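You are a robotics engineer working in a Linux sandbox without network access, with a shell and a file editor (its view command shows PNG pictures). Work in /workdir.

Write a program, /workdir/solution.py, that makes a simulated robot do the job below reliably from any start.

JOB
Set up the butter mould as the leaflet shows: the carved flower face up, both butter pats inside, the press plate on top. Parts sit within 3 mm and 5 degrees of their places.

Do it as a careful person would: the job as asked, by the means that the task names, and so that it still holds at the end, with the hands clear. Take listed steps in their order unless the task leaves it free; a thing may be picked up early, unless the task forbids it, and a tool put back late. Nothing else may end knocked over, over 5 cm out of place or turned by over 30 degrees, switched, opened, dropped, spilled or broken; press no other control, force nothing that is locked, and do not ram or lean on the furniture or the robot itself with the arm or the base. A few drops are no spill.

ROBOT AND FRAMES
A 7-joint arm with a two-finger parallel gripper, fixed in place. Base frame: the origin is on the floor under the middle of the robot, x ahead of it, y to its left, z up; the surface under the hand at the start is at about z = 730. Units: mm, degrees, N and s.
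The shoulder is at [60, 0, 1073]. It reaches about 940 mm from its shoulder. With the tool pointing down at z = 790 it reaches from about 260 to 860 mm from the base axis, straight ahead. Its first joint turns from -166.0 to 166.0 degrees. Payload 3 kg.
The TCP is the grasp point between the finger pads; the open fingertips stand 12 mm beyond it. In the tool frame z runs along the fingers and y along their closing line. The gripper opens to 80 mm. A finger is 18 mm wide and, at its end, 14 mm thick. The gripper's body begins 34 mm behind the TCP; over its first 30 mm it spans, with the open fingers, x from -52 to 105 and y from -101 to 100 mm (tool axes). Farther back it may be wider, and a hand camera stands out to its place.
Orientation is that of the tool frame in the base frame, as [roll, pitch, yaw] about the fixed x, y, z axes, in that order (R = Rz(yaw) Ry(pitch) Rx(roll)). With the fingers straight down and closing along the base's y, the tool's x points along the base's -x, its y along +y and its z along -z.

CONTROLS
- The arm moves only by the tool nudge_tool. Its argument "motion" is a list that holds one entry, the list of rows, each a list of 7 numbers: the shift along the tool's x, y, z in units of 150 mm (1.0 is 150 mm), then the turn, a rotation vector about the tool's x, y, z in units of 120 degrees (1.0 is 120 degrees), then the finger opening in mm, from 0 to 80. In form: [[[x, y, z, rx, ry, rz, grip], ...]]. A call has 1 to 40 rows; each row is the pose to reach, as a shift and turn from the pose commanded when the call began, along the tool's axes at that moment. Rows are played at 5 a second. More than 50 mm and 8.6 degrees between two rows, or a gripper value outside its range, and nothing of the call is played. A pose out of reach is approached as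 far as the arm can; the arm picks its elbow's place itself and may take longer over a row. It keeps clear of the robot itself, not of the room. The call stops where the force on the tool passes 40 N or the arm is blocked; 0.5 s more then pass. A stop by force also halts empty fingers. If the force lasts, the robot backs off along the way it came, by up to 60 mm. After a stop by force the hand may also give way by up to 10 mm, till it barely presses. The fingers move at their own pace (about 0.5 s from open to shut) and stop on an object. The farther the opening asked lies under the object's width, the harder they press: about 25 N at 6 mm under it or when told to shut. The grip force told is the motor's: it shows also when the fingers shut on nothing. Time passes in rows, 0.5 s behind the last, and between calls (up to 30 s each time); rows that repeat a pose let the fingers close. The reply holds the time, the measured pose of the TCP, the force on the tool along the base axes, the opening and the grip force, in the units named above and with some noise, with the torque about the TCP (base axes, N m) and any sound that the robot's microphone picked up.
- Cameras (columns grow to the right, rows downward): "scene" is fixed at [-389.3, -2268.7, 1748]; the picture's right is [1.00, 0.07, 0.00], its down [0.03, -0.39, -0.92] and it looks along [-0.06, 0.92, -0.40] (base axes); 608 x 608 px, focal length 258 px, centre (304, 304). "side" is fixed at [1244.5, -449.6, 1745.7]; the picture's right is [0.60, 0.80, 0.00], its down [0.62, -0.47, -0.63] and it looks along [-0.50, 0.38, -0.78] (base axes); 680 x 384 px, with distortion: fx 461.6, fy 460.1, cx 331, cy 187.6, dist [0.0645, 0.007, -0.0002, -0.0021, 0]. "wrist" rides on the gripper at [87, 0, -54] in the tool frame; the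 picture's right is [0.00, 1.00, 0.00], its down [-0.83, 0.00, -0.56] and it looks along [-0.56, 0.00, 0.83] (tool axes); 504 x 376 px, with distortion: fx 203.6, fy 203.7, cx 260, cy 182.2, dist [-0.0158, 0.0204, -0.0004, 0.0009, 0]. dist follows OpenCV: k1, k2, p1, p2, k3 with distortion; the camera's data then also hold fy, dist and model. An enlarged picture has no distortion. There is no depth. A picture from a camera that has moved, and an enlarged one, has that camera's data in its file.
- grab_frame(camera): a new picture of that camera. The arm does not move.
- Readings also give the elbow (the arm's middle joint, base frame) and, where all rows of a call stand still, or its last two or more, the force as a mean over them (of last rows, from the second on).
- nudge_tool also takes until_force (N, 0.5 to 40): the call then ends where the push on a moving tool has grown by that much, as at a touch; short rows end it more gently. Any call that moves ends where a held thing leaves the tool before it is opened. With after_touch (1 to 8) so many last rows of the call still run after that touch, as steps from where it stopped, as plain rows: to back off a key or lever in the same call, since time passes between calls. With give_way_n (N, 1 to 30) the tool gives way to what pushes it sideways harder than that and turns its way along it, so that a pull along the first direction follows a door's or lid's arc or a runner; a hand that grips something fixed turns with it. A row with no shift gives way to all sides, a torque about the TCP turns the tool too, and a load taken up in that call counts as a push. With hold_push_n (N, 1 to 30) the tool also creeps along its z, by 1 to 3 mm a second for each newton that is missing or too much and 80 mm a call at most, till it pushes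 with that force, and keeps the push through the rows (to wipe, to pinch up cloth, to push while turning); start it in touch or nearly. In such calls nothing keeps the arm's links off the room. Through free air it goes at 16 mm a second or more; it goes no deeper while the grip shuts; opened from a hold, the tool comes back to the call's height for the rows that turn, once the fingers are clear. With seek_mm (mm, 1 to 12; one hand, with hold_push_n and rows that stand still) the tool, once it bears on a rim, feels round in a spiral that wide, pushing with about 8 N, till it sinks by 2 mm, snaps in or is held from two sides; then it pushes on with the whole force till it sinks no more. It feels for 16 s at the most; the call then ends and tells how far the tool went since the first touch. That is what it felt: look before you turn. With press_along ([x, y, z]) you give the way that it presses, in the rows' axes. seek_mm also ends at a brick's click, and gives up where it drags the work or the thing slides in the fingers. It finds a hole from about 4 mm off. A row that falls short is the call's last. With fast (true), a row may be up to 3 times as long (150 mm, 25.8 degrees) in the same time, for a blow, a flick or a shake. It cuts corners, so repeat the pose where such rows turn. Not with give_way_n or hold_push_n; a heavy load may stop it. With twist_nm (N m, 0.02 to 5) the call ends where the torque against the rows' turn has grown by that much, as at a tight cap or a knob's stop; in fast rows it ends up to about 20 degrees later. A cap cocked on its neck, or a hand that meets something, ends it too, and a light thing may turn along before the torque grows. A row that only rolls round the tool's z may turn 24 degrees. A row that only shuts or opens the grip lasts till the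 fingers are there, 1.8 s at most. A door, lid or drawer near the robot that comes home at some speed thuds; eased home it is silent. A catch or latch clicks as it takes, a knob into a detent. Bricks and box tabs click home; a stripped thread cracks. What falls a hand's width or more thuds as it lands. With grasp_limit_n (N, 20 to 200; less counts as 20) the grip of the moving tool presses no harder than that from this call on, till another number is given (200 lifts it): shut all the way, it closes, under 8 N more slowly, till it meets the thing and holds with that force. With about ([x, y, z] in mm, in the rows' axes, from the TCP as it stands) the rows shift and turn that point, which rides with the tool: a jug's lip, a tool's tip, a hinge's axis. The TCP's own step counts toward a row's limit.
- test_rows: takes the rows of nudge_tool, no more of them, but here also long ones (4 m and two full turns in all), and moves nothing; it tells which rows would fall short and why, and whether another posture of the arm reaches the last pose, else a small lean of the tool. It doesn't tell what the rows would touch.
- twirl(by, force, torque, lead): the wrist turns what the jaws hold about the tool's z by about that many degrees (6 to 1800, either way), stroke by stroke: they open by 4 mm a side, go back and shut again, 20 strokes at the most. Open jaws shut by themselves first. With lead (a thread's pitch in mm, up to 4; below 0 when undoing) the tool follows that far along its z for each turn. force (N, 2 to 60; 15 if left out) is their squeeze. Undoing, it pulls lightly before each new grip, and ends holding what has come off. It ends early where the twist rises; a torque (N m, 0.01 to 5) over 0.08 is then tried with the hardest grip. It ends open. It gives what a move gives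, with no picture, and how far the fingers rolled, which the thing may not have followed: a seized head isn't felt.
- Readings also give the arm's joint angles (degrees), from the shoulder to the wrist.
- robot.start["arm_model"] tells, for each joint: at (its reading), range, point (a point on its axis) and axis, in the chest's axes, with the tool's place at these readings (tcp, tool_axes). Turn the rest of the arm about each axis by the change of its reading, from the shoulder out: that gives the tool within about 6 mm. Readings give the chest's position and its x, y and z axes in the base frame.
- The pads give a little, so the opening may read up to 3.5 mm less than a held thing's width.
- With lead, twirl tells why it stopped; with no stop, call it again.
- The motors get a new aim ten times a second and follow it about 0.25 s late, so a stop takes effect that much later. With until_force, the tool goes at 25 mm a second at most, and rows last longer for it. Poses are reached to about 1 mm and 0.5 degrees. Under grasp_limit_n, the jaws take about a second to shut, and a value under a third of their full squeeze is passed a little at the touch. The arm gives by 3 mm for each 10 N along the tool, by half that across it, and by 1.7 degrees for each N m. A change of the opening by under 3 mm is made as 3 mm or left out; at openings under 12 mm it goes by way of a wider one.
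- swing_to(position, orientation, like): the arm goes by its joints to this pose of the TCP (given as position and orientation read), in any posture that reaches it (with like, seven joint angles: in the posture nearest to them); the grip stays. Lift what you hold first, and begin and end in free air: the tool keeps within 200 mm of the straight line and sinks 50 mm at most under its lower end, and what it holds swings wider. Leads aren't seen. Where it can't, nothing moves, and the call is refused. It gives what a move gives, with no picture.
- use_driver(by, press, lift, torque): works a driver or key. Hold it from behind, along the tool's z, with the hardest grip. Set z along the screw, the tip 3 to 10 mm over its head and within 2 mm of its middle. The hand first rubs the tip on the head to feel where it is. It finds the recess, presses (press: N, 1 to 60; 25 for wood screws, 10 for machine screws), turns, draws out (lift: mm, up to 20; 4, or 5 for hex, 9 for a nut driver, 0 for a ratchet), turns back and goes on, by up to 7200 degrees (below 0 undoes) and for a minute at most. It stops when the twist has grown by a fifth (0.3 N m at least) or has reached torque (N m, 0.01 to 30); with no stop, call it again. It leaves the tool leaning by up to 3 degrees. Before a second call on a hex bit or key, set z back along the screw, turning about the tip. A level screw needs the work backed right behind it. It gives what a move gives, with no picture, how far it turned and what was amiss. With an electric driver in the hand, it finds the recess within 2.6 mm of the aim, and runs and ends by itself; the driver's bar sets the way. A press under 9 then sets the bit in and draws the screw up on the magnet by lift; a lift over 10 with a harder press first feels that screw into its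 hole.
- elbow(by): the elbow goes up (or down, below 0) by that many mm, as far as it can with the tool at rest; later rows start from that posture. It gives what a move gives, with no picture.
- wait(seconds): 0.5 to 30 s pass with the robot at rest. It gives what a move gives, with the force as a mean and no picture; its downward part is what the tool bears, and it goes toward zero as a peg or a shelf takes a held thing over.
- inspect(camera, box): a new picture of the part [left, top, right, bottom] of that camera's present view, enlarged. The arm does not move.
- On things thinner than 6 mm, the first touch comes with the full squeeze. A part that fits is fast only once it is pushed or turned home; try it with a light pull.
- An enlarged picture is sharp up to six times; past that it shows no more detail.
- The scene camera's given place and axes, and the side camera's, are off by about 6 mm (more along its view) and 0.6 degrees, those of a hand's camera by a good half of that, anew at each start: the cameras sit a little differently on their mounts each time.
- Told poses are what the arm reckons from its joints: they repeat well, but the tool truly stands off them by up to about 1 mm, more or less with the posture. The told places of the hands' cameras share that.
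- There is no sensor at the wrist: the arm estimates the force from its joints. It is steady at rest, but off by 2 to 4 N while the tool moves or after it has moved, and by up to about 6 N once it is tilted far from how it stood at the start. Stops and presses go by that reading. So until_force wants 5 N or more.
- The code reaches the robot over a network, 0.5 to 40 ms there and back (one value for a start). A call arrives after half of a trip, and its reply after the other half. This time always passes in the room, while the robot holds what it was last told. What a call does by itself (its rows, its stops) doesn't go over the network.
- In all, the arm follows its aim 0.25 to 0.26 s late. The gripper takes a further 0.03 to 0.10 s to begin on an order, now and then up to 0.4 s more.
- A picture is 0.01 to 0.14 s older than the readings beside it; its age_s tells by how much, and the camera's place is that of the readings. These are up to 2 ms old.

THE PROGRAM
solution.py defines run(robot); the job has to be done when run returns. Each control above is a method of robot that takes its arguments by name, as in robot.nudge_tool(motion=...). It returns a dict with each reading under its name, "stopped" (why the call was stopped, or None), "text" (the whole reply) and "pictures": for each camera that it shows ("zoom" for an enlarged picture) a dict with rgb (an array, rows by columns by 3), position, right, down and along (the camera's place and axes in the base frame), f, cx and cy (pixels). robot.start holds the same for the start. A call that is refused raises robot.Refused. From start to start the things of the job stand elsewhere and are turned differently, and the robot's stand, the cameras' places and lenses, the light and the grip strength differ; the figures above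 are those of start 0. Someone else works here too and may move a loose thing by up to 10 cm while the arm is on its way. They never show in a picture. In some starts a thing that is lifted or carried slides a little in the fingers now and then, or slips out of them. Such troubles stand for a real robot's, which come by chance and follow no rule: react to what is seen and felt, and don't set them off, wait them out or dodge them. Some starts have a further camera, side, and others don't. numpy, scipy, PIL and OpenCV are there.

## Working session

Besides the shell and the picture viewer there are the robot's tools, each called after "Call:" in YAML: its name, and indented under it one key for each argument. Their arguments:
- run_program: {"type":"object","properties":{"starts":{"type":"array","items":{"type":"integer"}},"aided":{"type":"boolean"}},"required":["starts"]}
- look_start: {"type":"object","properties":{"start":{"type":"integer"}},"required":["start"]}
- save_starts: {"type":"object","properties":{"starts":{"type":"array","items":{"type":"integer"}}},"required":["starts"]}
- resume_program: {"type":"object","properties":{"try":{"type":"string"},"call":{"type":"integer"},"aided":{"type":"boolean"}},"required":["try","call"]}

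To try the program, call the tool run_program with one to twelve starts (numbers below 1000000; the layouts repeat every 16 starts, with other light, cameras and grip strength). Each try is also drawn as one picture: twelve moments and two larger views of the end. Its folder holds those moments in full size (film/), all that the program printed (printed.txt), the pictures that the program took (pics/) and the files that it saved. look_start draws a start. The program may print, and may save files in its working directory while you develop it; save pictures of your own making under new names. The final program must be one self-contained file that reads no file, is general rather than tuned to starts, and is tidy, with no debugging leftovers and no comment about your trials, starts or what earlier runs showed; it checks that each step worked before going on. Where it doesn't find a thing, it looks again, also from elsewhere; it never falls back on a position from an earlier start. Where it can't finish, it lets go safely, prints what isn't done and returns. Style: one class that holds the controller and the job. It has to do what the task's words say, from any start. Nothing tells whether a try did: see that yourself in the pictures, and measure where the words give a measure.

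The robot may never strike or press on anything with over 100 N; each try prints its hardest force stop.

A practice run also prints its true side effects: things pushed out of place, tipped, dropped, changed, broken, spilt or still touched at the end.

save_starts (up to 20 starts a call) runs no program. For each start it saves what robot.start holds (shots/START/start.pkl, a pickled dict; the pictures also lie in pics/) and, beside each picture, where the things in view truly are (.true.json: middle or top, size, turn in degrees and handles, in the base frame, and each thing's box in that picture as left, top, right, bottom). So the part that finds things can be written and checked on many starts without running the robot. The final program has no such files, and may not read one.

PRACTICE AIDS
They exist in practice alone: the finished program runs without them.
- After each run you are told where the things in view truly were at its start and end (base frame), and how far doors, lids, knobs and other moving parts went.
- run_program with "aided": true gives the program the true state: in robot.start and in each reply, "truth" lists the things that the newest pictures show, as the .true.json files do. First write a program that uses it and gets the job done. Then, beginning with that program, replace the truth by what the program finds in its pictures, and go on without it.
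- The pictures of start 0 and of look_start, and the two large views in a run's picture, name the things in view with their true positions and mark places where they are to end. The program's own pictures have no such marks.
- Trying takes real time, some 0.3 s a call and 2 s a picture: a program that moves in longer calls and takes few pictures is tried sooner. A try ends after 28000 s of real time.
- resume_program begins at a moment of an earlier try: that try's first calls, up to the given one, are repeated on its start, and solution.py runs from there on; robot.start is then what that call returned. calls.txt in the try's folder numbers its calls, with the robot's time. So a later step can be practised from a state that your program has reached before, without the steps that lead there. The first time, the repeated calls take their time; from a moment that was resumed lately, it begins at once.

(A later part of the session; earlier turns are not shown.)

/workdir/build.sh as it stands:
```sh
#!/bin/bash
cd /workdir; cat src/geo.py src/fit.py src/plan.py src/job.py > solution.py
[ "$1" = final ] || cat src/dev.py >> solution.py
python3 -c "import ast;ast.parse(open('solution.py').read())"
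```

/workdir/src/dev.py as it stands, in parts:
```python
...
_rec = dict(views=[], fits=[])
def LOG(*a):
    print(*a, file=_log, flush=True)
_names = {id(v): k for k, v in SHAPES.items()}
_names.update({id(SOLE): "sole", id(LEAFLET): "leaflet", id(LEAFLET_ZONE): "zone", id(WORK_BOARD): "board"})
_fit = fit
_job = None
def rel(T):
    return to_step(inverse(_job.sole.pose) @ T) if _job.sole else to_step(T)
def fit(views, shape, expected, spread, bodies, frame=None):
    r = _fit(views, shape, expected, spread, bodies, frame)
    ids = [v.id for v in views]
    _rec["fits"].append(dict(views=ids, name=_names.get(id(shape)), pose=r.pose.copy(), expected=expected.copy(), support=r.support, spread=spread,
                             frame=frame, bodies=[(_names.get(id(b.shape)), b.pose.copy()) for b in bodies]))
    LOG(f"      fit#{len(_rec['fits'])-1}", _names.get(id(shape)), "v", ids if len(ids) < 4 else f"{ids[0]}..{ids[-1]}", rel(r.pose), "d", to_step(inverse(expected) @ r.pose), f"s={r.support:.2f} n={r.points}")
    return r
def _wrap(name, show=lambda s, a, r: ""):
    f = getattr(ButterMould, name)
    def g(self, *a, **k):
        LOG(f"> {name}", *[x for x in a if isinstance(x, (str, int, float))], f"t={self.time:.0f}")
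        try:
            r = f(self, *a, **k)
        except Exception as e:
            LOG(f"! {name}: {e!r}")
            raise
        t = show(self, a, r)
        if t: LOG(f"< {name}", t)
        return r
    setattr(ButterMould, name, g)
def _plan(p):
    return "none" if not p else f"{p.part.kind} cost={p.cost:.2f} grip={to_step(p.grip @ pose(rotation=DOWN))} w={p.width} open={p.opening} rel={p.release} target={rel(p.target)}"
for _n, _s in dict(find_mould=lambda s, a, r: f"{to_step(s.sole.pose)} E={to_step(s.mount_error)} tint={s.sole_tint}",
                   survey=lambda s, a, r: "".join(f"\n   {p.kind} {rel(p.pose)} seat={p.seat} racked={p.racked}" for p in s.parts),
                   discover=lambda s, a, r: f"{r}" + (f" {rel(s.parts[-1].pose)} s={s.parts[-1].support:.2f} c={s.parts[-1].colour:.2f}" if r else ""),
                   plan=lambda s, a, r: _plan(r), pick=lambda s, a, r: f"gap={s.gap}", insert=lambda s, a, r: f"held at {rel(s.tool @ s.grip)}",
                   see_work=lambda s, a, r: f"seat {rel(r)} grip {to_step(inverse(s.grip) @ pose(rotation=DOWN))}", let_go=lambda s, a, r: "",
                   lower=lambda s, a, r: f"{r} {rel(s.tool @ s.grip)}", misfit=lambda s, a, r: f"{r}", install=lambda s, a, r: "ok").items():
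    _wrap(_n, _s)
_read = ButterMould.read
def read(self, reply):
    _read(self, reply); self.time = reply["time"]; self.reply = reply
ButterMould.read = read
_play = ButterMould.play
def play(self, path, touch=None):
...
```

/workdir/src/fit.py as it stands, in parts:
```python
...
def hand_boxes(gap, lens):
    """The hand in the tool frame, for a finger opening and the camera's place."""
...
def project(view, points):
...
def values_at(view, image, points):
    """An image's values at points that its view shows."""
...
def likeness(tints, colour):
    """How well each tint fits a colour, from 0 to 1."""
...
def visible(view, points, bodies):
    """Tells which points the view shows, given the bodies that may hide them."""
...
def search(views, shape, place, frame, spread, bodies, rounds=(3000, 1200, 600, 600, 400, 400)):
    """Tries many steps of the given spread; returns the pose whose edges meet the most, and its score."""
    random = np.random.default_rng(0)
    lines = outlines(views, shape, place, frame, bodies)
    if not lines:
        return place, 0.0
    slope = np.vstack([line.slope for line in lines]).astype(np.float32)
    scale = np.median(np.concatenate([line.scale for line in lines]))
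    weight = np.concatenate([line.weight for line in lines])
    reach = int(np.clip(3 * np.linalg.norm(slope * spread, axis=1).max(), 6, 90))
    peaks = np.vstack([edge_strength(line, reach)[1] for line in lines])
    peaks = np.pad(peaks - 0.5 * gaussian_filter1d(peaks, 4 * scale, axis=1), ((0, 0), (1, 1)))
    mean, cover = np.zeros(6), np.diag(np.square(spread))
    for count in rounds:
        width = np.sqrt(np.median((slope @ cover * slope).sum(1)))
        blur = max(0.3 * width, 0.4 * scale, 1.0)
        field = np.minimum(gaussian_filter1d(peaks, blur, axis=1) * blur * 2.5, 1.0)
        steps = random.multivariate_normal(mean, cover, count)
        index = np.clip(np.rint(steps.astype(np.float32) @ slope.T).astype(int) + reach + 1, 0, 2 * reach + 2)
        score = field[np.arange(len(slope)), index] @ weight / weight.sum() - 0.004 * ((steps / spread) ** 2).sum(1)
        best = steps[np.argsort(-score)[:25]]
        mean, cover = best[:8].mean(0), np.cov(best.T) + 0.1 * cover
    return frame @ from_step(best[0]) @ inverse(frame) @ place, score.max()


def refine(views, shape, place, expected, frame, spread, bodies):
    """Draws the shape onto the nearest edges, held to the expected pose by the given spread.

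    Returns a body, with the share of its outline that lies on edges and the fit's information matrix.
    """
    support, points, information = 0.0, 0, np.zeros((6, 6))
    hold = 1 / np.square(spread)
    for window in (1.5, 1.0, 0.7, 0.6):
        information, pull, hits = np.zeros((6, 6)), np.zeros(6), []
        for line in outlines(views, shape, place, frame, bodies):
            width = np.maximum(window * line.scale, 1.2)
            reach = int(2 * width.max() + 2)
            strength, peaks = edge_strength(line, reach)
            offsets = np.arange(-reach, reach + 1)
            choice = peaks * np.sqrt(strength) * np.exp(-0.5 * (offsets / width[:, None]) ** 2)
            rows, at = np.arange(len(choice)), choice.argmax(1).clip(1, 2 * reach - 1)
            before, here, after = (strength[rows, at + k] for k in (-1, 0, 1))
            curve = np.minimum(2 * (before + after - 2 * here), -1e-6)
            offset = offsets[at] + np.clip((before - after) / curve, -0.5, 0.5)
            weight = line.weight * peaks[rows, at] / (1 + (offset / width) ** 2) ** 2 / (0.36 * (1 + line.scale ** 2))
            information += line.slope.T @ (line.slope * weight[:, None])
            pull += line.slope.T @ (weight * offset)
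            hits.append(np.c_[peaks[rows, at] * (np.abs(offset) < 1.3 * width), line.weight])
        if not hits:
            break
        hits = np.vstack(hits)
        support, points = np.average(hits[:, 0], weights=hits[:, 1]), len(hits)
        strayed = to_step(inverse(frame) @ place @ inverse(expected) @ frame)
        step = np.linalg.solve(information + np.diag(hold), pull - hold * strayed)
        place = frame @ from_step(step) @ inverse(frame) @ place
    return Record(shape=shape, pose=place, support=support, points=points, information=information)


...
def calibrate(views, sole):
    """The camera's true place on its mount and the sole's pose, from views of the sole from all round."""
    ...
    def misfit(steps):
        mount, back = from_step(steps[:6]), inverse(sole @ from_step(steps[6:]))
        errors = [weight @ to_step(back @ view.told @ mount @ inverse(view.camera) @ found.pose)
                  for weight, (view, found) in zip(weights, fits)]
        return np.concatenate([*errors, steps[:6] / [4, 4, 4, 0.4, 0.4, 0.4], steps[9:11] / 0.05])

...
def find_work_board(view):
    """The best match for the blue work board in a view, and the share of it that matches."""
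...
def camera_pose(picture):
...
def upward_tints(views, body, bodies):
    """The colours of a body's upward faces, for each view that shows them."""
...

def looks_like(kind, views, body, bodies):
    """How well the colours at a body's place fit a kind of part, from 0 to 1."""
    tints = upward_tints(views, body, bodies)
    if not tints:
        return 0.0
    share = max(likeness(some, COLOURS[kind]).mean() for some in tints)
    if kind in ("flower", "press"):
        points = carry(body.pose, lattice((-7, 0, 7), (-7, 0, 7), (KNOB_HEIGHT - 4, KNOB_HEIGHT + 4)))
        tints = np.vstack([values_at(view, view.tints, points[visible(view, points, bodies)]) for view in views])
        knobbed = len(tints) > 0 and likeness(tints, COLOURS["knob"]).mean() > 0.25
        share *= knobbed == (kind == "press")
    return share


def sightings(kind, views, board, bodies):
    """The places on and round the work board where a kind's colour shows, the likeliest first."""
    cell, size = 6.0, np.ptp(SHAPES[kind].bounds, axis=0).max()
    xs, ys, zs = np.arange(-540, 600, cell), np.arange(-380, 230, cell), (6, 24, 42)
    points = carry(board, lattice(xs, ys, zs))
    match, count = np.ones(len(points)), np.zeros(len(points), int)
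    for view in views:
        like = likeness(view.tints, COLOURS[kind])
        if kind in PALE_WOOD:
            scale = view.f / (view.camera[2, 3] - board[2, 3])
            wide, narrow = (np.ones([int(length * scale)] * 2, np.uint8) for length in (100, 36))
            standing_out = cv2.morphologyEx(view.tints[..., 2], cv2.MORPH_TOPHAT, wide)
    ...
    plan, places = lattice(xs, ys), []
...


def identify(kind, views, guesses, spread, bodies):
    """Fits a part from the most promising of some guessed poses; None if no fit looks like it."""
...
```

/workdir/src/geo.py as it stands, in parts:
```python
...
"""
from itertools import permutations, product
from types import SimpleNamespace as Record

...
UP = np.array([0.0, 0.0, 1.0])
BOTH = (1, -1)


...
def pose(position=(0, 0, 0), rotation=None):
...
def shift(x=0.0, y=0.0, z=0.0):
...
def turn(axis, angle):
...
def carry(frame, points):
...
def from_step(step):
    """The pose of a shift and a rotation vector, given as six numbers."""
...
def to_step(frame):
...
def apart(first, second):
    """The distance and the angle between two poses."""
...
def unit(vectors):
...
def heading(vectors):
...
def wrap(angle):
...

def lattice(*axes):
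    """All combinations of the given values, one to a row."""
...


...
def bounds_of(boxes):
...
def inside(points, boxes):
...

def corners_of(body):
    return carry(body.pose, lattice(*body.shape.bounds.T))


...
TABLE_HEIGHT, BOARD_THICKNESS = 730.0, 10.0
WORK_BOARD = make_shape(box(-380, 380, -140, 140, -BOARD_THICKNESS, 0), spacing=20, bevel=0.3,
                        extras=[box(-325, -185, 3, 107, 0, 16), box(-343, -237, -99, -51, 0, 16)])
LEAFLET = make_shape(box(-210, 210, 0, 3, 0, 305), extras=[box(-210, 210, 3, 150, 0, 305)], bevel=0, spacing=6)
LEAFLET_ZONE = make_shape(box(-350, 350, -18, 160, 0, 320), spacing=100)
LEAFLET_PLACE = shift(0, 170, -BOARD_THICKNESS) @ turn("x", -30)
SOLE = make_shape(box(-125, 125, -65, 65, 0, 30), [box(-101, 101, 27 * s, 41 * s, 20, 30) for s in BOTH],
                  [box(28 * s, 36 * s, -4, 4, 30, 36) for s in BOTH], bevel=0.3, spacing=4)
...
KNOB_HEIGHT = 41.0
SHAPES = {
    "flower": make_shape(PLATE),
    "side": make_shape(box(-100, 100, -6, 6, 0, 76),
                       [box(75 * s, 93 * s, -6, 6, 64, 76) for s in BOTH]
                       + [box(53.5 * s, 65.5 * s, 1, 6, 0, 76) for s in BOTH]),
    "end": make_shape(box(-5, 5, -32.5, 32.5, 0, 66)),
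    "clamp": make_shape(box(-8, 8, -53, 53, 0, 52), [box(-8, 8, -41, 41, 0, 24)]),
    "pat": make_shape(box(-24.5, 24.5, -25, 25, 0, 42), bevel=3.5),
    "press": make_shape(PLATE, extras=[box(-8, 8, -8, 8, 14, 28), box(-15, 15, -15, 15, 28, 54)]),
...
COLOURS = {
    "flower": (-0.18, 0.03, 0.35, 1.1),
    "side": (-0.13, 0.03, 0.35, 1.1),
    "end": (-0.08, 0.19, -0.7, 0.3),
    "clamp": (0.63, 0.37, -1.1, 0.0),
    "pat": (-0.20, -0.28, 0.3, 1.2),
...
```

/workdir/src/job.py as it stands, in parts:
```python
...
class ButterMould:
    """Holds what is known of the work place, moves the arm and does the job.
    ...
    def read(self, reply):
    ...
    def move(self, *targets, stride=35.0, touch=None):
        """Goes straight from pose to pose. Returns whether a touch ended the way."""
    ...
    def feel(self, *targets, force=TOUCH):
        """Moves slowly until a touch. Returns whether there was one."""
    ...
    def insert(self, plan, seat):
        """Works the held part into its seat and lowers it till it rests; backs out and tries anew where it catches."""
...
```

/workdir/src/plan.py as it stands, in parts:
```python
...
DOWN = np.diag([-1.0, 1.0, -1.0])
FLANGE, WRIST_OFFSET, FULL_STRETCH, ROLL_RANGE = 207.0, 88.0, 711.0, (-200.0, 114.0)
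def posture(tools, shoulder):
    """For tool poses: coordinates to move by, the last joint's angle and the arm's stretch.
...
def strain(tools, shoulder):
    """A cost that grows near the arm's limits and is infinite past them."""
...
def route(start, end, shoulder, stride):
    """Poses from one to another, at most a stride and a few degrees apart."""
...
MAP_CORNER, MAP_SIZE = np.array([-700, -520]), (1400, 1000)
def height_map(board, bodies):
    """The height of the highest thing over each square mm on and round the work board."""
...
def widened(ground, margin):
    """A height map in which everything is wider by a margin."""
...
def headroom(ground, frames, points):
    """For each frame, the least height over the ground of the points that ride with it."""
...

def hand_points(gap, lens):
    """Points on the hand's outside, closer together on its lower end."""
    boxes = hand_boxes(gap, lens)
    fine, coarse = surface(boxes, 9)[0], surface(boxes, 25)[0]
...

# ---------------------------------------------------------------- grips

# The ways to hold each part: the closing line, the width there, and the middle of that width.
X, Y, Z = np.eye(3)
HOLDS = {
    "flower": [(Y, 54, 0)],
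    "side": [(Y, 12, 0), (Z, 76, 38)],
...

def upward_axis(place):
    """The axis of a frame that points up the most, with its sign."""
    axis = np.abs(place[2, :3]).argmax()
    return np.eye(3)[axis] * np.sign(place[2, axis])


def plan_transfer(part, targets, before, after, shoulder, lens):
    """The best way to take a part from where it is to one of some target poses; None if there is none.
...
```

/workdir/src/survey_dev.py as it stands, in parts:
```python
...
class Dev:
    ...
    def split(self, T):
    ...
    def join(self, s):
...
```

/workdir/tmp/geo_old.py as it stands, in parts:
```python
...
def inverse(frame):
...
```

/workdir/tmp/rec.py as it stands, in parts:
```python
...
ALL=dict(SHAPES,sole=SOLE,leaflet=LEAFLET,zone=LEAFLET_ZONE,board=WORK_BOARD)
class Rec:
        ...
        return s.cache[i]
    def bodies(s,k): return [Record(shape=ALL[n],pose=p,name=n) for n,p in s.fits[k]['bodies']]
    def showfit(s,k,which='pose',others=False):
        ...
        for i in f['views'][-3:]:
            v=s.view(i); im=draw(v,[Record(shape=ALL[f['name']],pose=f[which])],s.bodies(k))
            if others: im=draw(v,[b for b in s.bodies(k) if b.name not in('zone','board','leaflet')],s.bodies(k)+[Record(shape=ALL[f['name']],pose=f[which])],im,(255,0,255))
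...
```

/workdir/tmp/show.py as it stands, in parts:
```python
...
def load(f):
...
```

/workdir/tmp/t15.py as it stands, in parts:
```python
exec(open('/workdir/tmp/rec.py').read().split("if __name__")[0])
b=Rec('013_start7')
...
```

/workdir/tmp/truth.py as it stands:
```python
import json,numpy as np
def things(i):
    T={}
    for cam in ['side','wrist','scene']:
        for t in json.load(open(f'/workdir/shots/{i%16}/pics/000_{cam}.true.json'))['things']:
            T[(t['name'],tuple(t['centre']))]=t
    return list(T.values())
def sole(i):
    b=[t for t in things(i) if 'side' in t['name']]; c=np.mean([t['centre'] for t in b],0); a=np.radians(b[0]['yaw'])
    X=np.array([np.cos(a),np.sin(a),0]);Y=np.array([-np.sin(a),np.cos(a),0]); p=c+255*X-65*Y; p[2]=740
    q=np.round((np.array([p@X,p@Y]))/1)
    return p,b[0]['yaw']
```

View /workdir/tmp/a.png

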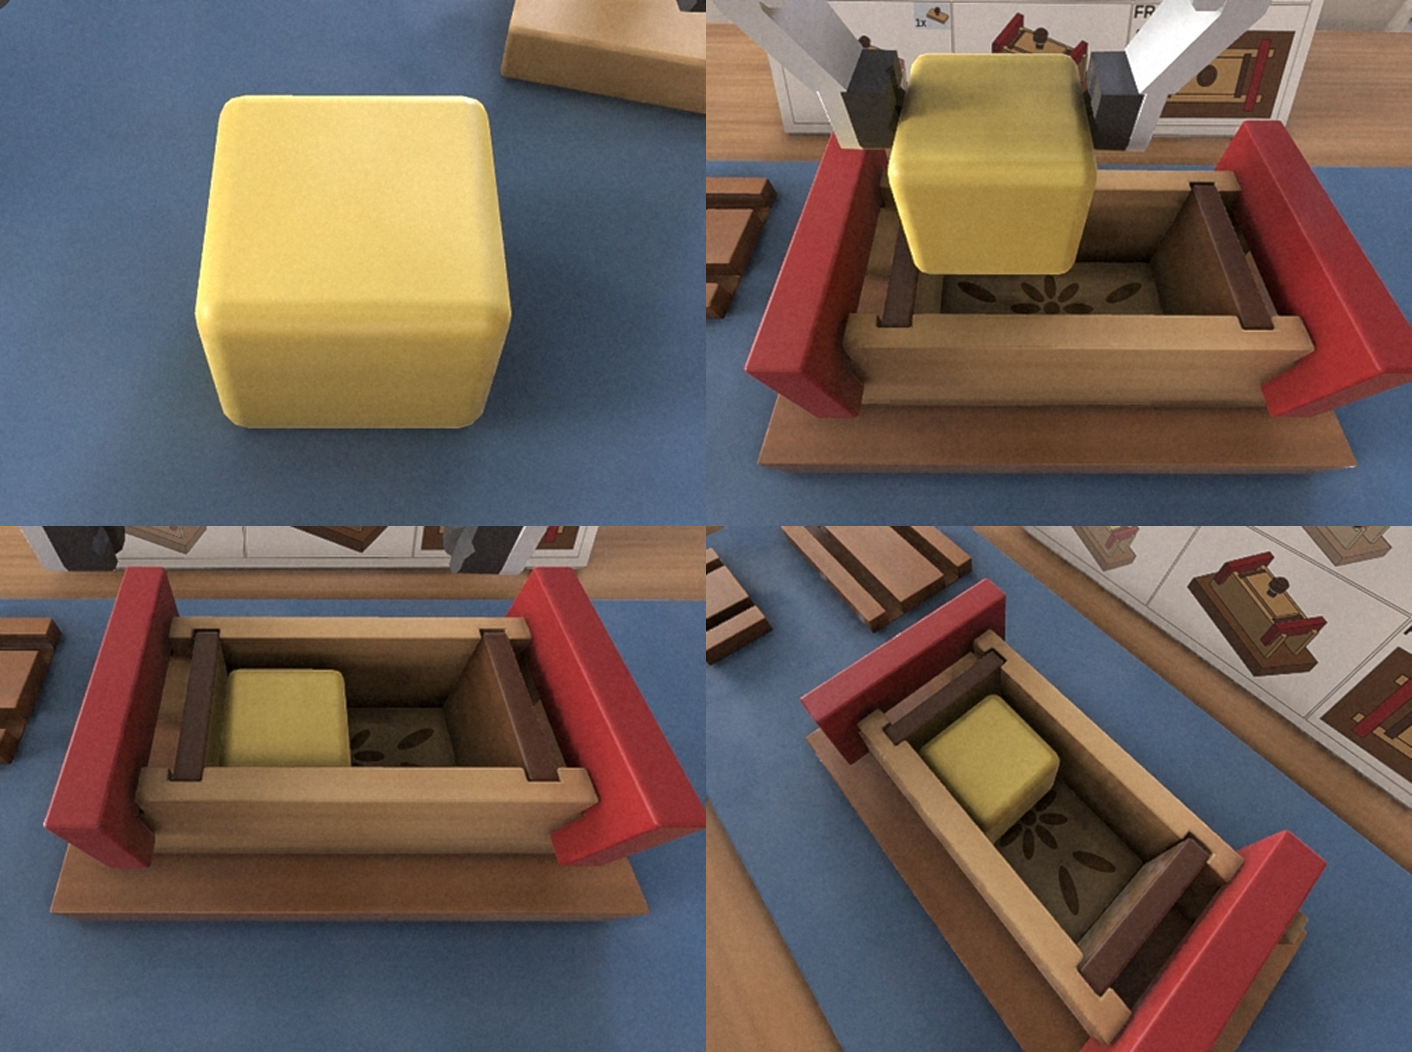

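```bash
cd /workdir && python3 - <<'EOF'
import pickle,numpy as np
s=pickle.load(open('shots/10/start.pkl','rb')); print(s['arm_model']['range'],s['arm_model']['at'])
import sys; sys.path.insert(0,'tmp')
from truth import things
for t in things(10): print(t['name'],t['centre'],t['yaw'],t['size'])
EOF
cat src/geo.py src/fit.py src/plan.py src/job.py > solution.py && cat >> solution.py <<'EOF'
np.set_printoptions(precision=2, suppress=True, linewidth=220)
def run(robot):
    f=open('log.txt','w'); J=ButterMould(robot)
    def say(t,r=None):
        r=r or robot.wait(seconds=0.5); J.read(r); print(t,J.tool[:3,3],r['finger_gap'],r['contact_force'],r['stopped'],[round(j) for j in r['joint angles']],r['time'],file=f,flush=True)
    tr=[t for t in robot.start['truth'] if 'flower' in t['name']] if 'truth' in robot.start else []
    print(tr,file=f)
    c=np.array(tr[0]['centre'],float); yaw=wrap(2*(tr[0]['yaw']+90))/2
    T=lambda p,y: pose(p)@turn('z',y)@pose(rotation=DOWN)@turn('z',0)
    R=np.array([[-1,0,0],[0,1,0],[0,0,-1.]])
    J.opening=50.
    top=T(c+[0,0,19],yaw)
    J.move(shift(z=150)@top,shift(z=30)@top); say('hover')
    print(robot.elbow(by=100)['text'][:300],file=f); say('elbow')
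    print(J.feel(shift(z=-5)@top),file=f); say('touch')
    rows=[[*(np.array([0,-1,0])@J.aim[:3,:3]*10*(i+1)/150).tolist(),0,0,0,50.] for i in range(10)]
    r=robot.nudge_tool(motion=[rows+rows[-1:]],hold_push_n=8); say('drag',r); print(r['text'][:400],file=f); J.aim=J.tool
    J.move(shift(z=120)@J.aim,stride=10); print([t for t in robot.grab_frame(camera='wrist')['truth'] if 'flower' in t['name']],file=f)
    J.opening=0.
    p=T([550,90,765],0); J.move(shift(z=120)@p,shift(z=30)@p); J.feel(p); say('beside sole')
    J.feel(shift(x=40)@p,force=20); say('pushed'); J.move(p,shift(z=150)@p,stride=10)
    print([t for t in robot.grab_frame(camera='wrist')['truth'] if 'sole' in t['name'] or 'work' in t['name']],file=f)
EOF
```

```text
[[-164.0, 164.0], [-99.0, 99.0], [-164.0, 164.0], [6.0, 174.0], [-164.0, 164.0], [-33.0, 179.0], [-209.0, 119.0]] [12.57, -32.5, 0.9, 147.1, 0.55, 65.5, 13.24]
carved flower plate [787.0, -18.0, 747.0] 88.0 [106.0, 54.0, 14.0]
grooved side board [687.0, 345.0, 780.0] -90.0 [200.0, 12.0, 76.0]
dark end board [585.0, 408.0, 775.0] -90.0 [10.0, 65.0, 66.0]
red clamp [597.0, -184.0, 766.0] 94.0 [16.0, 106.0, 52.0]
butter pat [524.0, -58.0, 761.0] 82.0 [49.0, 50.0, 42.0]
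grooved side board [743.0, 345.0, 780.0] -90.0 [200.0, 12.0, 76.0]
dark end board [585.0, 352.0, 775.0] -90.0 [10.0, 65.0, 66.0]
red clamp [613.0, -300.0, 761.0] -171.0 [16.0, 106.0, 52.0]
butter pat [722.0, -161.0, 761.0] -1.0 [49.0, 50.0, 42.0]
knobbed press plate [732.0, -282.0, 767.0] 169.0 [106.0, 54.0, 54.0]
butter mould sole [650.0, 90.0, 758.0] -90.0 [250.0, 130.0, 36.0]
blue work board [660.0, 90.0, 743.0] -90.0 [760.0, 280.0, 26.0]
```

Call:
run_program:
  starts: [10]
  aided: true

```text
start 10: the program ran to its end; ended at 30 s after 16 calls; force stops 0; side effects: none; picture: runs/014_start10/film.png
truly, at the start (base frame, mm): carved flower plate middle [787.0, -18.0, 747.0], turned 88.0 degrees; grooved side board middle [687.0, 345.0, 780.0], turned -90.0 degrees; dark end board middle [585.0, 408.0, 775.0], turned -90.0 degrees; red clamp middle [597.0, -184.0, 766.0], turned 94.0 degrees; butter pat middle [524.0, -58.0, 761.0], turned 82.0 degrees; grooved side board middle [743.0, 345.0, 780.0], turned -90.0 degrees; dark end board middle [585.0, 352.0, 775.0], turned -90.0 degrees; red clamp middle [613.0, -300.0, 761.0], turned -171.0 degrees; butter pat middle [722.0, -161.0, 761.0], turned -1.0 degrees; knobbed press plate middle [732.0, -282.0, 767.0], turned 169.0 degrees; butter mould sole middle [650.0, 90.0, 758.0], turned -90.0 degrees; blue work board middle [660.0, 90.0, 743.0], turned -90.0 degrees
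truly, at the end (base frame, mm): carved flower plate middle [788.0, -101.0, 747.0], turned 88.0 degrees; grooved side board middle [687.0, 345.0, 780.0], turned -90.0 degrees; dark end board middle [585.0, 408.0, 775.0], turned -90.0 degrees; red clamp middle [597.0, -184.0, 766.0], turned 94.0 degrees; butter pat middle [524.0, -58.0, 761.0], turned 82.0 degrees; grooved side board middle [743.0, 345.0, 780.0], turned -90.0 degrees; dark end board middle [585.0, 352.0, 775.0], turned -90.0 degrees; red clamp middle [613.0, -300.0, 761.0], turned -171.0 degrees; butter pat middle [722.0, -161.0, 761.0], turned -1.0 degrees; knobbed press plate middle [732.0, -282.0, 767.0], turned 169.0 degrees; butter mould sole middle [663.0, 89.0, 758.0], turned -91.0 degrees; blue work board middle [660.0, 90.0, 743.0], turned -90.0 degrees; butter mould leaflet middle [933.0, 91.0, 863.0], turned -90.0 degrees; breakfast tray middle [485.0, -200.0, 580.0], turned -90.0 degrees; yellow hive body middle [542.0, 70.0, 484.0], turned -90.0 degrees
```

```bash
cd /workdir && cut -c1-420 runs/014_start10/log.txt
```

```text
[{'name': 'carved flower plate', 'centre': [787.0, -18.0, 747.0], 'size': [106.0, 54.0, 14.0], 'yaw': 88.0, 'tilt': 0, 'foot_top_z': [740.0, 754.0]}]
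hover [786.4 -18.  796.1] 49.9 [0.8, 1.0, -0.9] None [2, 52, -4, 80, 4, 48, -2] 5.0
time: 5.8
position: [786.3, -18.0, 796.1]
orientation: [180.0, -0.1, 178.0]
contact_force: [0.8, 0.9, -0.8]
moment: [-0.31, 0.16, -0.05]
finger_gap: 49.9
grasp_force: 0.2
joint angles: [1.9, 52.3, -4.3, 80.3, 4.5, 47.8, -1.8]
elbow: [359.9, 3.9, 1200.8]
out of reach, approached as far as the arm can
elbow [786.3 -18.  796.1] 49.9 [0.9, 0.9, -0.9] None [2, 52, -4, 80, 4, 48, -2] 6.8
True
touch [787.2 -17.9 766.6] 49.9 [-0.4, 0.7, 2.3] None [2, 56, -4, 79, 5, 46, -2] 9.8
drag [ 788.5 -118.   766.4] 50.1 [0.6, 4.5, 7.7] None [-6, 58, -4, 75, 5, 48, -10] 12.6
time: 12.6
position: [788.5, -118.0, 766.4]
orientation: [180.0, 0.0, 178.0]
contact_force: [0.6, 4.5, 7.7]
moment: [-0.42, 0.12, -0.05]
finger_gap: 50.1
grasp_force: 0.0
joint angles: [-6.0, 57.8, -4.3, 74.8, 4.9, 47.6, -9.6]
elbow: [369.1, -38.9, 1172.0]
joints allow a turn about the tool's z of: [140.0, -220.0]
chest position: [-0.3, 0.0, 1073.1]
chest axes: [[1.0, 0.0, 0.0002], [0.0, 1.0, -0.0
[{'name': 'carved flower plate', 'centre': [788.0, -101.0, 747.0], 'size': [106.0, 54.0, 14.0], 'yaw': 88.0, 'tilt': 0, 'foot_top_z': [740.0, 754.0]}]
beside sole [549.9  90.1 765. ] 0.0 [-0.3, 0.5, 1.2] None [11, 28, 0, 136, 0, 17, 10] 21.9
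pushed [588.5  90.3 765. ] 0.0 [-6.3, 2.8, 0.1] None [10, 31, 0, 128, 0, 21, 9] 25.2
[{'name': 'butter mould sole', 'centre': [663.0, 89.0, 758.0], 'size': [250.0, 130.0, 36.0], 'yaw': -91.0, 'tilt': 0, 'foot_top_z': [740.0, 776.0]}, {'name': 'blue work board', 'centre': [660.0, 90.0, 743.0], 'size': [760.0, 280.0, 26.0], 'yaw': -90.0, 'tilt': 0, 'foot_top_z': [730.0, 756.0]}]
```

```bash
cd /workdir && mkdir -p old && cp -r src old/src_v1 && python3 - <<'EOF'
g=open('src/geo.py').read()
g=g.replace("from itertools import permutations, product\n","from functools import lru_cache\nfrom itertools import permutations, product\n")
g=g.replace("BOTH = (1, -1)\n","X, Y, Z = np.eye(3)\nBOTH = (1, -1)\n")
g=g.replace("42), bevel=3.5)","42), bevel=5)")
g=g.replace('''def lattice(*axes):''','''def upward_axis(place):
    """The axis of a frame that points up the most, with its sign."""
    axis = np.abs(place[2, :3]).argmax()
    return np.eye(3)[axis] * np.sign(place[2, axis])


def lattice(*axes):''')
g=g.replace('''def corners_of(body):
    return carry(body.pose, lattice(*body.shape.bounds.T))
''','''def joined(shapes, places):
    """One shape made of several that stand square to each other."""
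    boxes, edges = [], []
    for shape, place in zip(shapes, places):
        boxes.append(np.sort(carry(place, shape.boxes), axis=1))
        if shape.bevel < 2:
            edges.append(shape.edges @ place[:3, :3].T + np.outer([1, 0, 0, 0], place[:3, 3]))
    boxes = np.vstack(boxes)
    return Record(boxes=boxes, bevel=0.6, edges=np.vstack(edges), middle=shapes[0].middle, bounds=bounds_of(boxes))


def corners_of(body):
    return carry(body.pose, lattice(*body.shape.bounds.T))


def middle_of(body):
    return carry(body.pose, body.shape.middle)


def resting(shape, rotation, foot):
    """The pose of a shape, so turned, with its middle over a point and its lowest corner level with that."""
    depth = ((shape.skin - shape.middle) @ rotation[2, :3]).min()
    return pose(foot - depth * UP) @ rotation @ pose(-shape.middle)
''')
g+='''
# The turns about its middle that leave a part as it was, and those that change it only a little.
SAME = {"flower": ["z"], "side": [], "end": ["z", "x", "y"], "clamp": ["z"], "pat": ["z", "x", "y"], "press": ["z"]}
NEARLY_SAME = {"flower": [("x", 180)], "side": [("z", 180)], "end": [("x", 90)], "pat": [("z", 90)]}


def own_turns(kind, turns):
    """No turn, and the given ones about a part's middle."""
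    middle = pose(SHAPES[kind].middle)
    return [np.eye(4), *(middle @ turn(*one) @ inverse(middle) for one in turns)]


def alike(kind):
    return own_turns(kind, [(axis, 180) for axis in SAME[kind]])


def upright(part):
    return any((part.pose @ turned)[2, 2] > 0.75 for turned in alike(part.kind))
'''
open('src/geo.py','w').write(g)

f=open('src/fit.py').read()
f=f.replace("score = field[np.arange(len(slope)), index] @ weight / weight.sum() - 0.004 * ((steps / spread) ** 2).sum(1)",
 "met = field[np.arange(len(slope)), index] @ weight / (weight.sum() + 4)\n        score = met - 0.004 * ((steps / spread) ** 2).sum(1)")
f=f.replace('''    Returns a body, with the share of its outline that lies on edges and the fit's information matrix.
    """
    support, points, information = 0.0, 0, np.zeros((6, 6))''','''    Returns a body, with the share of its outline that lies on edges, the mean distance that is left
    to them and the fit's information matrix.
    """
    support, error, points, information = 0.0, 1.0, 0, np.zeros((6, 6))''')
f=f.replace('''            hits.append(np.c_[peaks[rows, at] * (np.abs(offset) < 1.3 * width), line.weight])
''','''            hits.append([peaks[rows, at] * (np.abs(offset) < 1.3 * width), line.weight,
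                         np.minimum(np.abs(offset) / line.scale, 1), line.weight * line.scale * peaks[rows, at] + 1e-9])
''')
f=f.replace('''        hits = np.vstack(hits)
        support, points = np.average(hits[:, 0], weights=hits[:, 1]), len(hits)
''','''        hit, counts, miss, sharpness = np.hstack(hits)
        support, error, points = np.average(hit, weights=counts), np.average(miss, weights=sharpness), len(hit)
''')
f=f.replace("support=support, points=points, information=information)","support=support, error=error, points=points, information=information)")
a=f.index("def looks_like"); b=f.index("def sightings")
f=f[:a]+'''def shows_carving(views, body, bodies):
    """Whether the flower shows on the side of a plate that carries it, and not on the other; None if neither is seen."""
    verdicts = []
    for view, (height, outward) in product(views, ((14.3, 1), (-0.3, -1))):
        points = carry(body.pose, lattice(range(-20, 21, 2), range(-20, 21, 2), [height]))
        shown = visible(view, points, [*bodies, body])
        if shown.mean() > 0.5 and outward * unit(view.camera[:3, 3] - points[0]) @ body.pose[:3, 2] > 0.35:
            light = values_at(view, view.tints[..., 2], points[shown])
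            verdicts.append(((light < np.percentile(light, 70) - 0.25).mean() > 0.08) == (outward > 0))
    return np.mean(verdicts) >= 0.5 if verdicts else None


def shows_knob(views, place, bodies):
    points = carry(place, lattice((-7, 0, 7), (-7, 0, 7), (KNOB_HEIGHT - 4, KNOB_HEIGHT + 4)))
    tints = np.vstack([values_at(view, view.tints, points[visible(view, points, bodies)]) for view in views])
    return len(tints) > 0 and likeness(tints, COLOURS["knob"]).mean() > 0.25


def looks_like(kind, views, body, bodies):
    """How well the colours at a body's place fit a kind of part, from 0 to 1."""
    if kind == "press" and not shows_knob(views, body.pose, bodies):
        return 0.0
    if kind == "flower":
        face_up = max((body.pose @ turned for turned in own_turns(kind, NEARLY_SAME[kind])), key=lambda place: place[2, 2])
        if shows_carving(views, body, bodies) is np.False_ or face_up[2, 2] > 0.9 and shows_knob(views, face_up, bodies):
            return 0.0
    return max((likeness(some, COLOURS[kind]).mean() for some in upward_tints(views, body, bodies)), default=0.0)


'''+f[b:]
a=f.index("def identify")
f=f[:a]+'''def shortlist(views, shape, guesses, spread, bodies):
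    """The few poses, searched for round many guessed ones, whose outlines meet the most edges."""
    for keep in (5 + len(guesses) // 15, 3):
        tried = [search(views, shape, guess, pose(carry(guess, shape.middle)), np.array(spread, float), bodies,
                        (1200, 400, 300, 200)) for guess in guesses]
        guesses = [place for place, _ in sorted(tried, key=lambda trial: -trial[1])[:keep]]
    return guesses


def best_fit(kind, views, guesses, spread, bodies):
    """The best fit of a part near some poses or their near likenesses; None if none looks like the part."""
    shape, found = SHAPES[kind], []
    for guess, turned in product(guesses, own_turns(kind, NEARLY_SAME.get(kind, []))):
        body = fit(views, shape, guess @ turned, spread, bodies, pose(carry(guess, shape.middle)))
        body.colour = looks_like(kind, views, body, bodies)
        body.score = body.support + 0.3 * body.colour - 0.3 * body.error
        taken = any(np.linalg.norm(middle_of(body) - middle_of(other)) < 9 for other in bodies if hasattr(other, "kind"))
        if body.support > 0.6 and body.points > 30 and body.colour > 0.4 and not taken:
            found.append(body)
    return max(found, key=lambda body: body.score, default=None)


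def identify(kind, views, guesses, spread, bodies):
    """Fits a part from the most promising of many guessed poses."""
    return best_fit(kind, views, shortlist(views, SHAPES[kind], guesses, spread, bodies), np.minimum(spread, 3), bodies)


def find_shifted(views, shape, place, bodies):
    """The best fit of a large thing that may have been slid from its place."""
    steps = lattice(range(-120, 121, 30), range(-120, 121, 30), range(-30, 31, 15))
    guesses = [place @ shift(x, y) @ turn("z", yaw) for x, y, yaw in steps if np.hypot(x, y) < 130]
    fits = [fit(views, shape, guess, (4, 4, 1, 0.2, 0.2, 2), bodies)
            for guess in shortlist(views, shape, guesses, (14, 14, 1, 0.2, 0.2, 6), bodies)]
    return max(fits, key=lambda found: found.support * min(found.points, 100))
'''
f=f.replace("xs, ys, zs = np.arange(-540, 600, cell), np.arange(-380, 230, cell), (6, 24, 42)","xs, ys, zs = np.arange(-540, 600, cell), np.arange(-380, 230, cell), (6, 24, 42, 76, 108)")
f=f.replace("return np.concatenate([*errors, steps[:6] / [4, 4, 4, 0.4, 0.4, 0.4], steps[9:11] / 0.05])",
 "height = sole[2, 3] + steps[8] - TABLE_HEIGHT - BOARD_THICKNESS\n        return np.concatenate([*errors, steps[:6] / [4, 4, 4, 0.4, 0.4, 0.4], steps[9:11] / 0.05, [height / 2]])")
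open('src/fit.py','w').write(f)

p=open('src/plan.py').read()
p=p[:p.index("# ---------------------------------------------------------------- grips")]+'''def free_spots(ground, radius, near, shoulder):
    """Some level, empty places of a radius on the work board or before it, the handiest first."""
    places = lattice(range(-330, 400, 30), range(-250, 60, 20))
    x, y = (places - MAP_CORNER).astype(int).T
    patches = [ground.heights[i - radius:i + radius, j - radius:j + radius] for i, j in zip(x, y)]
    places = carry(ground.board, np.c_[places, ground.heights[x, y]])
    costs = np.linalg.norm(places - near, axis=1) + 3 * np.abs(np.linalg.norm((places - shoulder)[:, :2], axis=1) - 510)
    spots = []
    for at in np.argsort(costs):
        if len(spots) < 5 and np.ptp(patches[at]) < 1 and all(np.linalg.norm(places[at] - spot) > 90 for spot in spots):
            spots.append(places[at])
    return spots


# ---------------------------------------------------------------- grips

# The ways to hold each part: the closing line, the width there, and the middle of that width.
HOLDS = {
    "flower": [(Y, 54, 0), (Z, 14, 7)],
    "side": [(Y, 12, 0), (Z, 76, 38)],
    "end": [(X, 10, 0), (Y, 65, 0), (Z, 66, 33)],
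    "clamp": [(X, 16, 0), (Y, 12, 47), (Y, 12, -47), (Z, 28, 38)],
    "pat": [(Y, 50, 0), (X, 49, 0), (Z, 42, 21)],
    "press": [(turn("z", angle)[:3, 0], 30, 0) for angle in range(0, 180, 30)],
}
PAD = lattice(np.linspace(-7.5, 7.5, 6), [0], np.linspace(-5, 10.5, 9))


@lru_cache(maxsize=None)
def grips_for(kind, hold, up):
    """Tool poses in a part's frame for one of its holds, coming from about the given side, and their costs."""
    shape, (closing, width, middle), up = SHAPES[kind], HOLDS[kind][hold], np.array(up)
    across, top = np.cross(closing, up), (shape.bounds @ up).max()
    if kind == "press":
        places = np.array([(KNOB_HEIGHT - 1) * Z])
    else:
        sideways = np.arange(0, np.ptp(shape.bounds @ across) / 2 - 4, 7)
        places = middle * closing + shape.middle @ across * across + lattice(
            np.r_[-sideways[:0:-1], sideways], top + np.r_[3:-12:-1.5, -12:-38:-5]) @ [across, up]
    pitches = np.arange(-60, 61, 7.5)
    turns = Rotation.from_rotvec(pitches[:, None] * closing, degrees=True).as_matrix()
    grips = np.tile(np.eye(4), (len(places), len(pitches), 2, 1, 1))
    grips[..., :3, :3] = turns[:, None] @ [np.c_[-s * across, s * closing, -up] for s in BOTH]
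    grips[..., :3, 3] = places[:, None, None]
    grips = grips.reshape(-1, 4, 4)
    if kind == "press":
        return grips, np.zeros(len(grips))
    pads = (grips[:, :3, :3] @ PAD.T + grips[:, :3, 3:]).transpose(0, 2, 1)
    core = shape.bounds + np.array([[1], [-1]]) * min(shape.bevel, 3) * (1 - np.abs(closing))
    faces = [pads + s * (width / 2 - 0.5) * closing for s in BOTH]
    cover = np.min([(inside(face, shape.boxes) & inside(face, core[None])).mean(1) for face in faces], axis=0)
    cost = 4 * (1 - cover) + np.abs(top - grips[:, :3, 3] @ up - 14) / 40
    return grips[cover > 0.27], cost[cover > 0.27]


def effort(tools, middle, shoulder):
    """The cost of tool poses for holding a part with the given middle: the arm's strain, the tilt and the lever."""
    tilt = np.degrees(np.arccos(np.clip(-tools[..., 2, 2], -1, 1)))
    lever = np.linalg.norm((tools[..., :3, 3] - middle)[..., :2], axis=-1)
    arm = np.maximum(strain(tools, shoulder), strain(shift(z=70) @ tools, shoulder))
    return np.where(tilt > 62, np.inf, arm + np.abs(posture(tools, shoulder).roll) / 300
                    + tilt / 36 + (tilt / 70) ** 2 + lever / 50)


class Room:
'''
p=p[:p.index("class Room:")]+'''def with_margins(ground):
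    return widened(ground, 2), widened(ground, 7)


def room_for(tools, grounds, gaps, lens):
    """For each tool pose the best of some finger openings, widest first, and a cost for want of room."""
    costs = []
    for gap, price in zip(gaps, (0, 0.3, 1.2)):
        hand = hand_points(gap, lens)
        costs.append(np.where(headroom(grounds[0], tools, hand) > 1.2, price, np.inf)
                     + (headroom(grounds[1], tools, hand[hand[:, 2] < -10]) < 5))
    return np.array(gaps)[np.argmin(costs, axis=0)], np.min(costs, axis=0)


def best_placing(shape, grips, costs, width, targets, grounds, shoulder, lens):
    """The cheapest pair of one of some grips and one of some poses to set a part down in."""
    best = Record(cost=np.inf)
    for target in targets:
        totals = costs + effort(target @ grips, carry(target, shape.middle), shoulder)
        some = np.flatnonzero(totals < best.cost)
        if len(some):
            gaps, extra = room_for(target @ grips[some], grounds, np.minimum([width + 12, width + 7], 80), lens)
            at = (totals[some] + extra).argmin()
            if totals[some[at]] + extra[at] < best.cost:
                best = Record(cost=totals[some[at]] + extra[at], choice=some[at], target=target, release=gaps[at])
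    return best


def plan_transfer(part, targets, before, after, shoulder, lens):
    """The best way to take a part from where it is to one of some target poses; None if there is none.

    Before and after are the height maps with and without the part. A board in a rack may be made to lean.
    """
    best, before, after = Record(cost=np.inf), with_margins(before), with_margins(after)
    up = upward_axis(part.pose)
    for (hold, (closing, width, _)), lean in product(enumerate(HOLDS[part.kind]), (0, 3, -3, 5, -5, 7, -7)):
        fitting = [target for target in targets if abs(closing @ target[2, :3]) < 0.5]
        if abs(closing @ part.pose[2, :3]) > 0.6 or not fitting or abs(lean) > (best.cost if part.racked else 0):
            continue
        sides = {tuple(side) for side in (up, *map(upward_axis, fitting)) if side @ up > -0.5}
        grips, costs = map(np.concatenate, zip(*(grips_for(part.kind, hold, side) for side in sides)))
        tools = part.pose @ from_step(np.r_[0, 0, 0, lean * np.cross(closing, up)]) @ grips
        costs = costs + abs(lean) + effort(tools, middle_of(part), shoulder)
        order = np.argsort(costs)
        for batch in np.array_split(order, len(order) // 300 + 1):
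            if not costs[batch[0]] < best.cost:
                break
            gaps, extra = room_for(tools[batch], before, np.minimum(width + 2.4 * abs(lean) + np.r_[24, 14, 8], 80), lens)
            plan = best_placing(part.shape, grips[batch], costs[batch] + extra, width, fitting, after, shoulder, lens)
            if plan.cost < best.cost:
                best, at = plan, batch[plan.choice]
                best.grip, best.tool, best.width, best.opening = grips[at], tools[at], width, gaps[plan.choice]
    return best if np.isfinite(best.cost) else None


def plan_slide(part, ground, shoulder, lens, target=None):
    """How to slide a low part with the fingertips on its top: to a target, or else to where the hand has
    room to grip it. The ground is the height map without the part. None if there is no way."""
    up, sizes = upward_axis(part.pose), np.ptp(part.shape.bounds, axis=0)
    height, (narrow, long) = sizes @ np.abs(up), np.sort(sizes[up == 0])
    if height > narrow + 2 or part.kind == "press":
        return None
    along, centre = np.eye(3)[(sizes * (up == 0)).argmax()], pose(middle_of(part))
    opening = np.clip(long - 56, 0, 70)
    tools = np.array([part.pose @ pose(part.shape.middle + (height / 2 + 12) * up,
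                                       np.c_[-s * np.cross(along, up), s * along, -up]) for s in BOTH])
    if target is None:
        steps = lattice(range(-240, 241, 20), range(-240, 241, 20), [0], [0], [0], range(-60, 61, 30))
        steps = steps[np.argsort(np.linalg.norm(steps, axis=1))]
        ends = centre @ np.array([from_step(step) for step in steps]) @ inverse(centre)
        gripping = ends @ shift(z=-min(height - 3, 12)) @ tools[0] @ turn("z", 90)
        roomy = headroom(widened(ground, 14), gripping, hand_points(80, lens)) > 0
        steps = steps[roomy & (posture(gripping, shoulder).stretch < FULL_STRETCH - 20)]
    else:
        steps = to_step(inverse(centre) @ target @ inverse(part.pose) @ centre)[None] * [1, 1, 0, 0, 0, 1]
    skin, hand, grounds = carry(part.pose, part.shape.skin), hand_points(opening, lens), with_margins(ground)
    for step, tool in product(steps, tools):
        count = int(max(np.linalg.norm(step[:2]) / 8, abs(step[5]) / 4)) + 1
        moves = centre @ np.array([from_step(step * share) for share in np.linspace(0, 1, count + 1)]) @ inverse(centre)
        if target is None and headroom(grounds[0], moves[2:], skin).min(initial=0) < -4:
            continue
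        if headroom(grounds[target is None], moves @ tool, hand).min() > 2 and np.isfinite(strain(moves @ tool, shoulder)).all():
            return Record(way=moves @ tool, opening=opening, target=moves[-1] @ part.pose)
    return None
'''
p=p.replace('''def hand_points(gap, lens):
    """Points on the hand's outside, closer together on its lower end."""
''','''@lru_cache(maxsize=100)
def hand_points(gap, lens):
    """Points on the hand's outside, closer together on its lower end."""
''')
open('src/plan.py','w').write(p)
EOF
cat > src/job.py <<'EOF'

# ---------------------------------------------------------------- the job

# The leaflet's steps, each with its seats in the mould's frame.
STEPS = {
    "flower": [shift(z=30)],
    "side": [shift(0, 34, 20) @ turn("z", 180), shift(0, -34, 20)],
    "end": [shift(59.5 * s, 0, 30) for s in BOTH],
    "clamp": [shift(84 * s, 0, 60) for s in BOTH],
    "pat": [shift(26.5 * s, 0, 44) for s in BOTH],
    "press": [shift(z=86)],
}
NAMES = {"flower": "flower plate", "side": "side board", "end": "end board", "clamp": "clamp",
         "pat": "butter pat", "press": "press plate"}
HIDDEN_BY = {"flower": "side", "pat": "press"}
TOLERANCE = (3.0, 5.0)

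# How each part finds its way in: the sway along and across the mould, then stations of (offset
# across, height over the seat, tilt). A tilted part enters with one end, which then guides the other.
ENTRIES = {
    "flower": ((1.2, 1.2), [(0, 9, 0), (0, 3, 0)]),
    "side": ((1.5, 1.2), [(-2.5, 16, 0), (0, 12.5, 0), (0, 6, 0)]),
    "end": ((1.5, 0), [(-1.5, 73, -6), (-1.5, 66, -6), (1.2, 65, -6), (1.2, 60, -2), (0, 57, 0)]),
    "clamp": ((1.5, 0), [(1, 42, -5), (1, 24, -5), (-1, 23, -5), (-1, 18, 0), (0, 15, 0), (0, 8, 0)]),
    "pat": ((0, 0), [(0, 57, 0), (0, 48, 0)]),
    "press": ((1.5, 1.2), [(0, 14, 0), (0, 6, 0)]),
}
PAT_FALL = 26.0
RACK_SLOTS = {"side": [shift(-255, y, 2) for y in (27, 83)], "end": [shift(x, -75, 2) for x in (-262, -318)]}

# The ways in which a fallen part may lie, and the stance on end by which it can be brought upright.
FALLEN = [turn("x", 0), turn("x", 90), turn("x", -90), turn("x", 180), turn("y", 90), turn("x", 113)]
HALF_WAY = {"flower": "y", "side": "y", "clamp": "x"}
TOUCH, PATIENCE = 7.0, 14


def way_in(kind, attempt):
    """A part's poses in its seat's frame from above the rim to just inside; they vary with the attempt."""
    sway, stations = (np.array(values, float) for values in ENTRIES[kind])
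    if attempt % 2 and stations[:, 2].any():
        stations *= (-1, 1, -1)
    star = np.array([(0, 0), (1, 1), (0, 0), (-1, -1), (0, 0), (1, -1), (0, 0), (-1, 1)]) * sway * min(1 + attempt / 4, 1.8)
    heights = np.arange(stations[0, 1], stations[-1, 1], -0.25 if sway.any() else -5)
    offsets, tilts = (np.interp(-heights, -stations[:, 1], stations[:, column]) for column in (0, 2))
    way = [shift(*star[row % 8]) @ shift(0, y, z) @ turn("x", tilt) for row, (y, z, tilt) in enumerate(zip(offsets, heights, tilts))]
    return [*way, shift(z=stations[-1, 1])]


class ButterMould:
    """Holds what is known of the work place, moves the arm and does the job.

    A step that goes wrong raises RuntimeError; the job then takes stock and goes on from what it sees.
    """

    def __init__(self, robot):
        self.robot, start = robot, robot.start
        self.read(start)
        self.aim, self.opening = self.tool, 80.0
        picture = start["pictures"]["wrist"]
        self.optics = Record(f=picture["f"], centre=np.array([picture["cx"], picture["cy"]]),
                             size=np.array(picture["rgb"].shape[1::-1]))
        self.mount, self.mount_error = inverse(self.tool) @ camera_pose(picture), np.eye(4)
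        self.lens = tuple(self.mount[:3, 3])
        self.shoulder = start["chest position"] + start["arm_model"]["point"][0] @ np.array(start["chest axes"])
        self.sole_tint = np.zeros(3, np.float32)
        self.board = self.leaflet = self.sole = self.held = self.grip = self.width = None
        self.parts = []

    # ------------------------------------------------------------ moving

    def read(self, reply):
        self.tool = pose(reply["position"], Rotation.from_euler("xyz", reply["orientation"], degrees=True).as_matrix())
        self.gap, self.swivel = reply["finger_gap"], reply["joint angles"][2]

    def play(self, path, **limits):
        """Plays a short path in one call. Returns whether a touch ended it."""
        rows = [[*(to_step(inverse(self.aim) @ at) / ([150] * 3 + [120] * 3)).tolist(), float(self.opening)]
                for at in path]
        reply = self.robot.nudge_tool(motion=[rows + rows[-1:]], **limits)
        self.read(reply)
        distance, angle = apart(path[-1], self.tool)
        trust = 1 if reply["stopped"] or distance > 2.5 or angle > 1.5 else 0.3
        self.aim = path[-1] @ from_step(trust * to_step(inverse(path[-1]) @ self.tool))
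        if self.held and ("left the tool" in str(reply["stopped"]) or self.gap < self.opening + 1):
            part, self.held = self.held, None
            self.lose(part, "slipped out of the fingers")
        if reply["stopped"] and "until_force" not in limits:
            raise RuntimeError(f"the arm was stopped: {reply['stopped']}")
        if not reply["stopped"] and "hold_push_n" not in limits and (distance > 6 or angle > 3):
            raise RuntimeError("the arm fell short of a pose")
        return bool(reply["stopped"])

    def move(self, *targets, stride=35.0, **limits):
        """Goes straight from pose to pose. Returns whether a touch ended the way."""
        path = []
        for start, end in zip([self.aim, *targets], targets):
            path += route(start, end, self.shoulder, stride)
        return any(self.play(path[at:at + 20], **limits) for at in range(0, len(path), 20))

    def feel(self, *targets, force=TOUCH):
        """Moves slowly until a touch. Returns whether there was one."""
        return self.move(*targets, stride=6, until_force=force)

    def rise(self, height, stride=6):
        self.move(shift(z=height) @ self.aim, stride=stride)

    def set_opening(self, opening):
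        self.opening = opening
        self.play([self.aim] * 4)

    def cross(self, target):
        """Goes over everything in the way to a pose, or to a safe height above it."""
        points = hand_points(round(max(self.gap, self.opening)), self.lens)
        if self.held:
            points = np.vstack([points, carry(self.grip, self.held.shape.skin)])
        way = np.array([self.aim, *route(self.aim, target, self.shoulder, 12)])
        ground = widened(self.ground(self.held), 20)
        np.maximum(ground.heights, 54, out=ground.heights)
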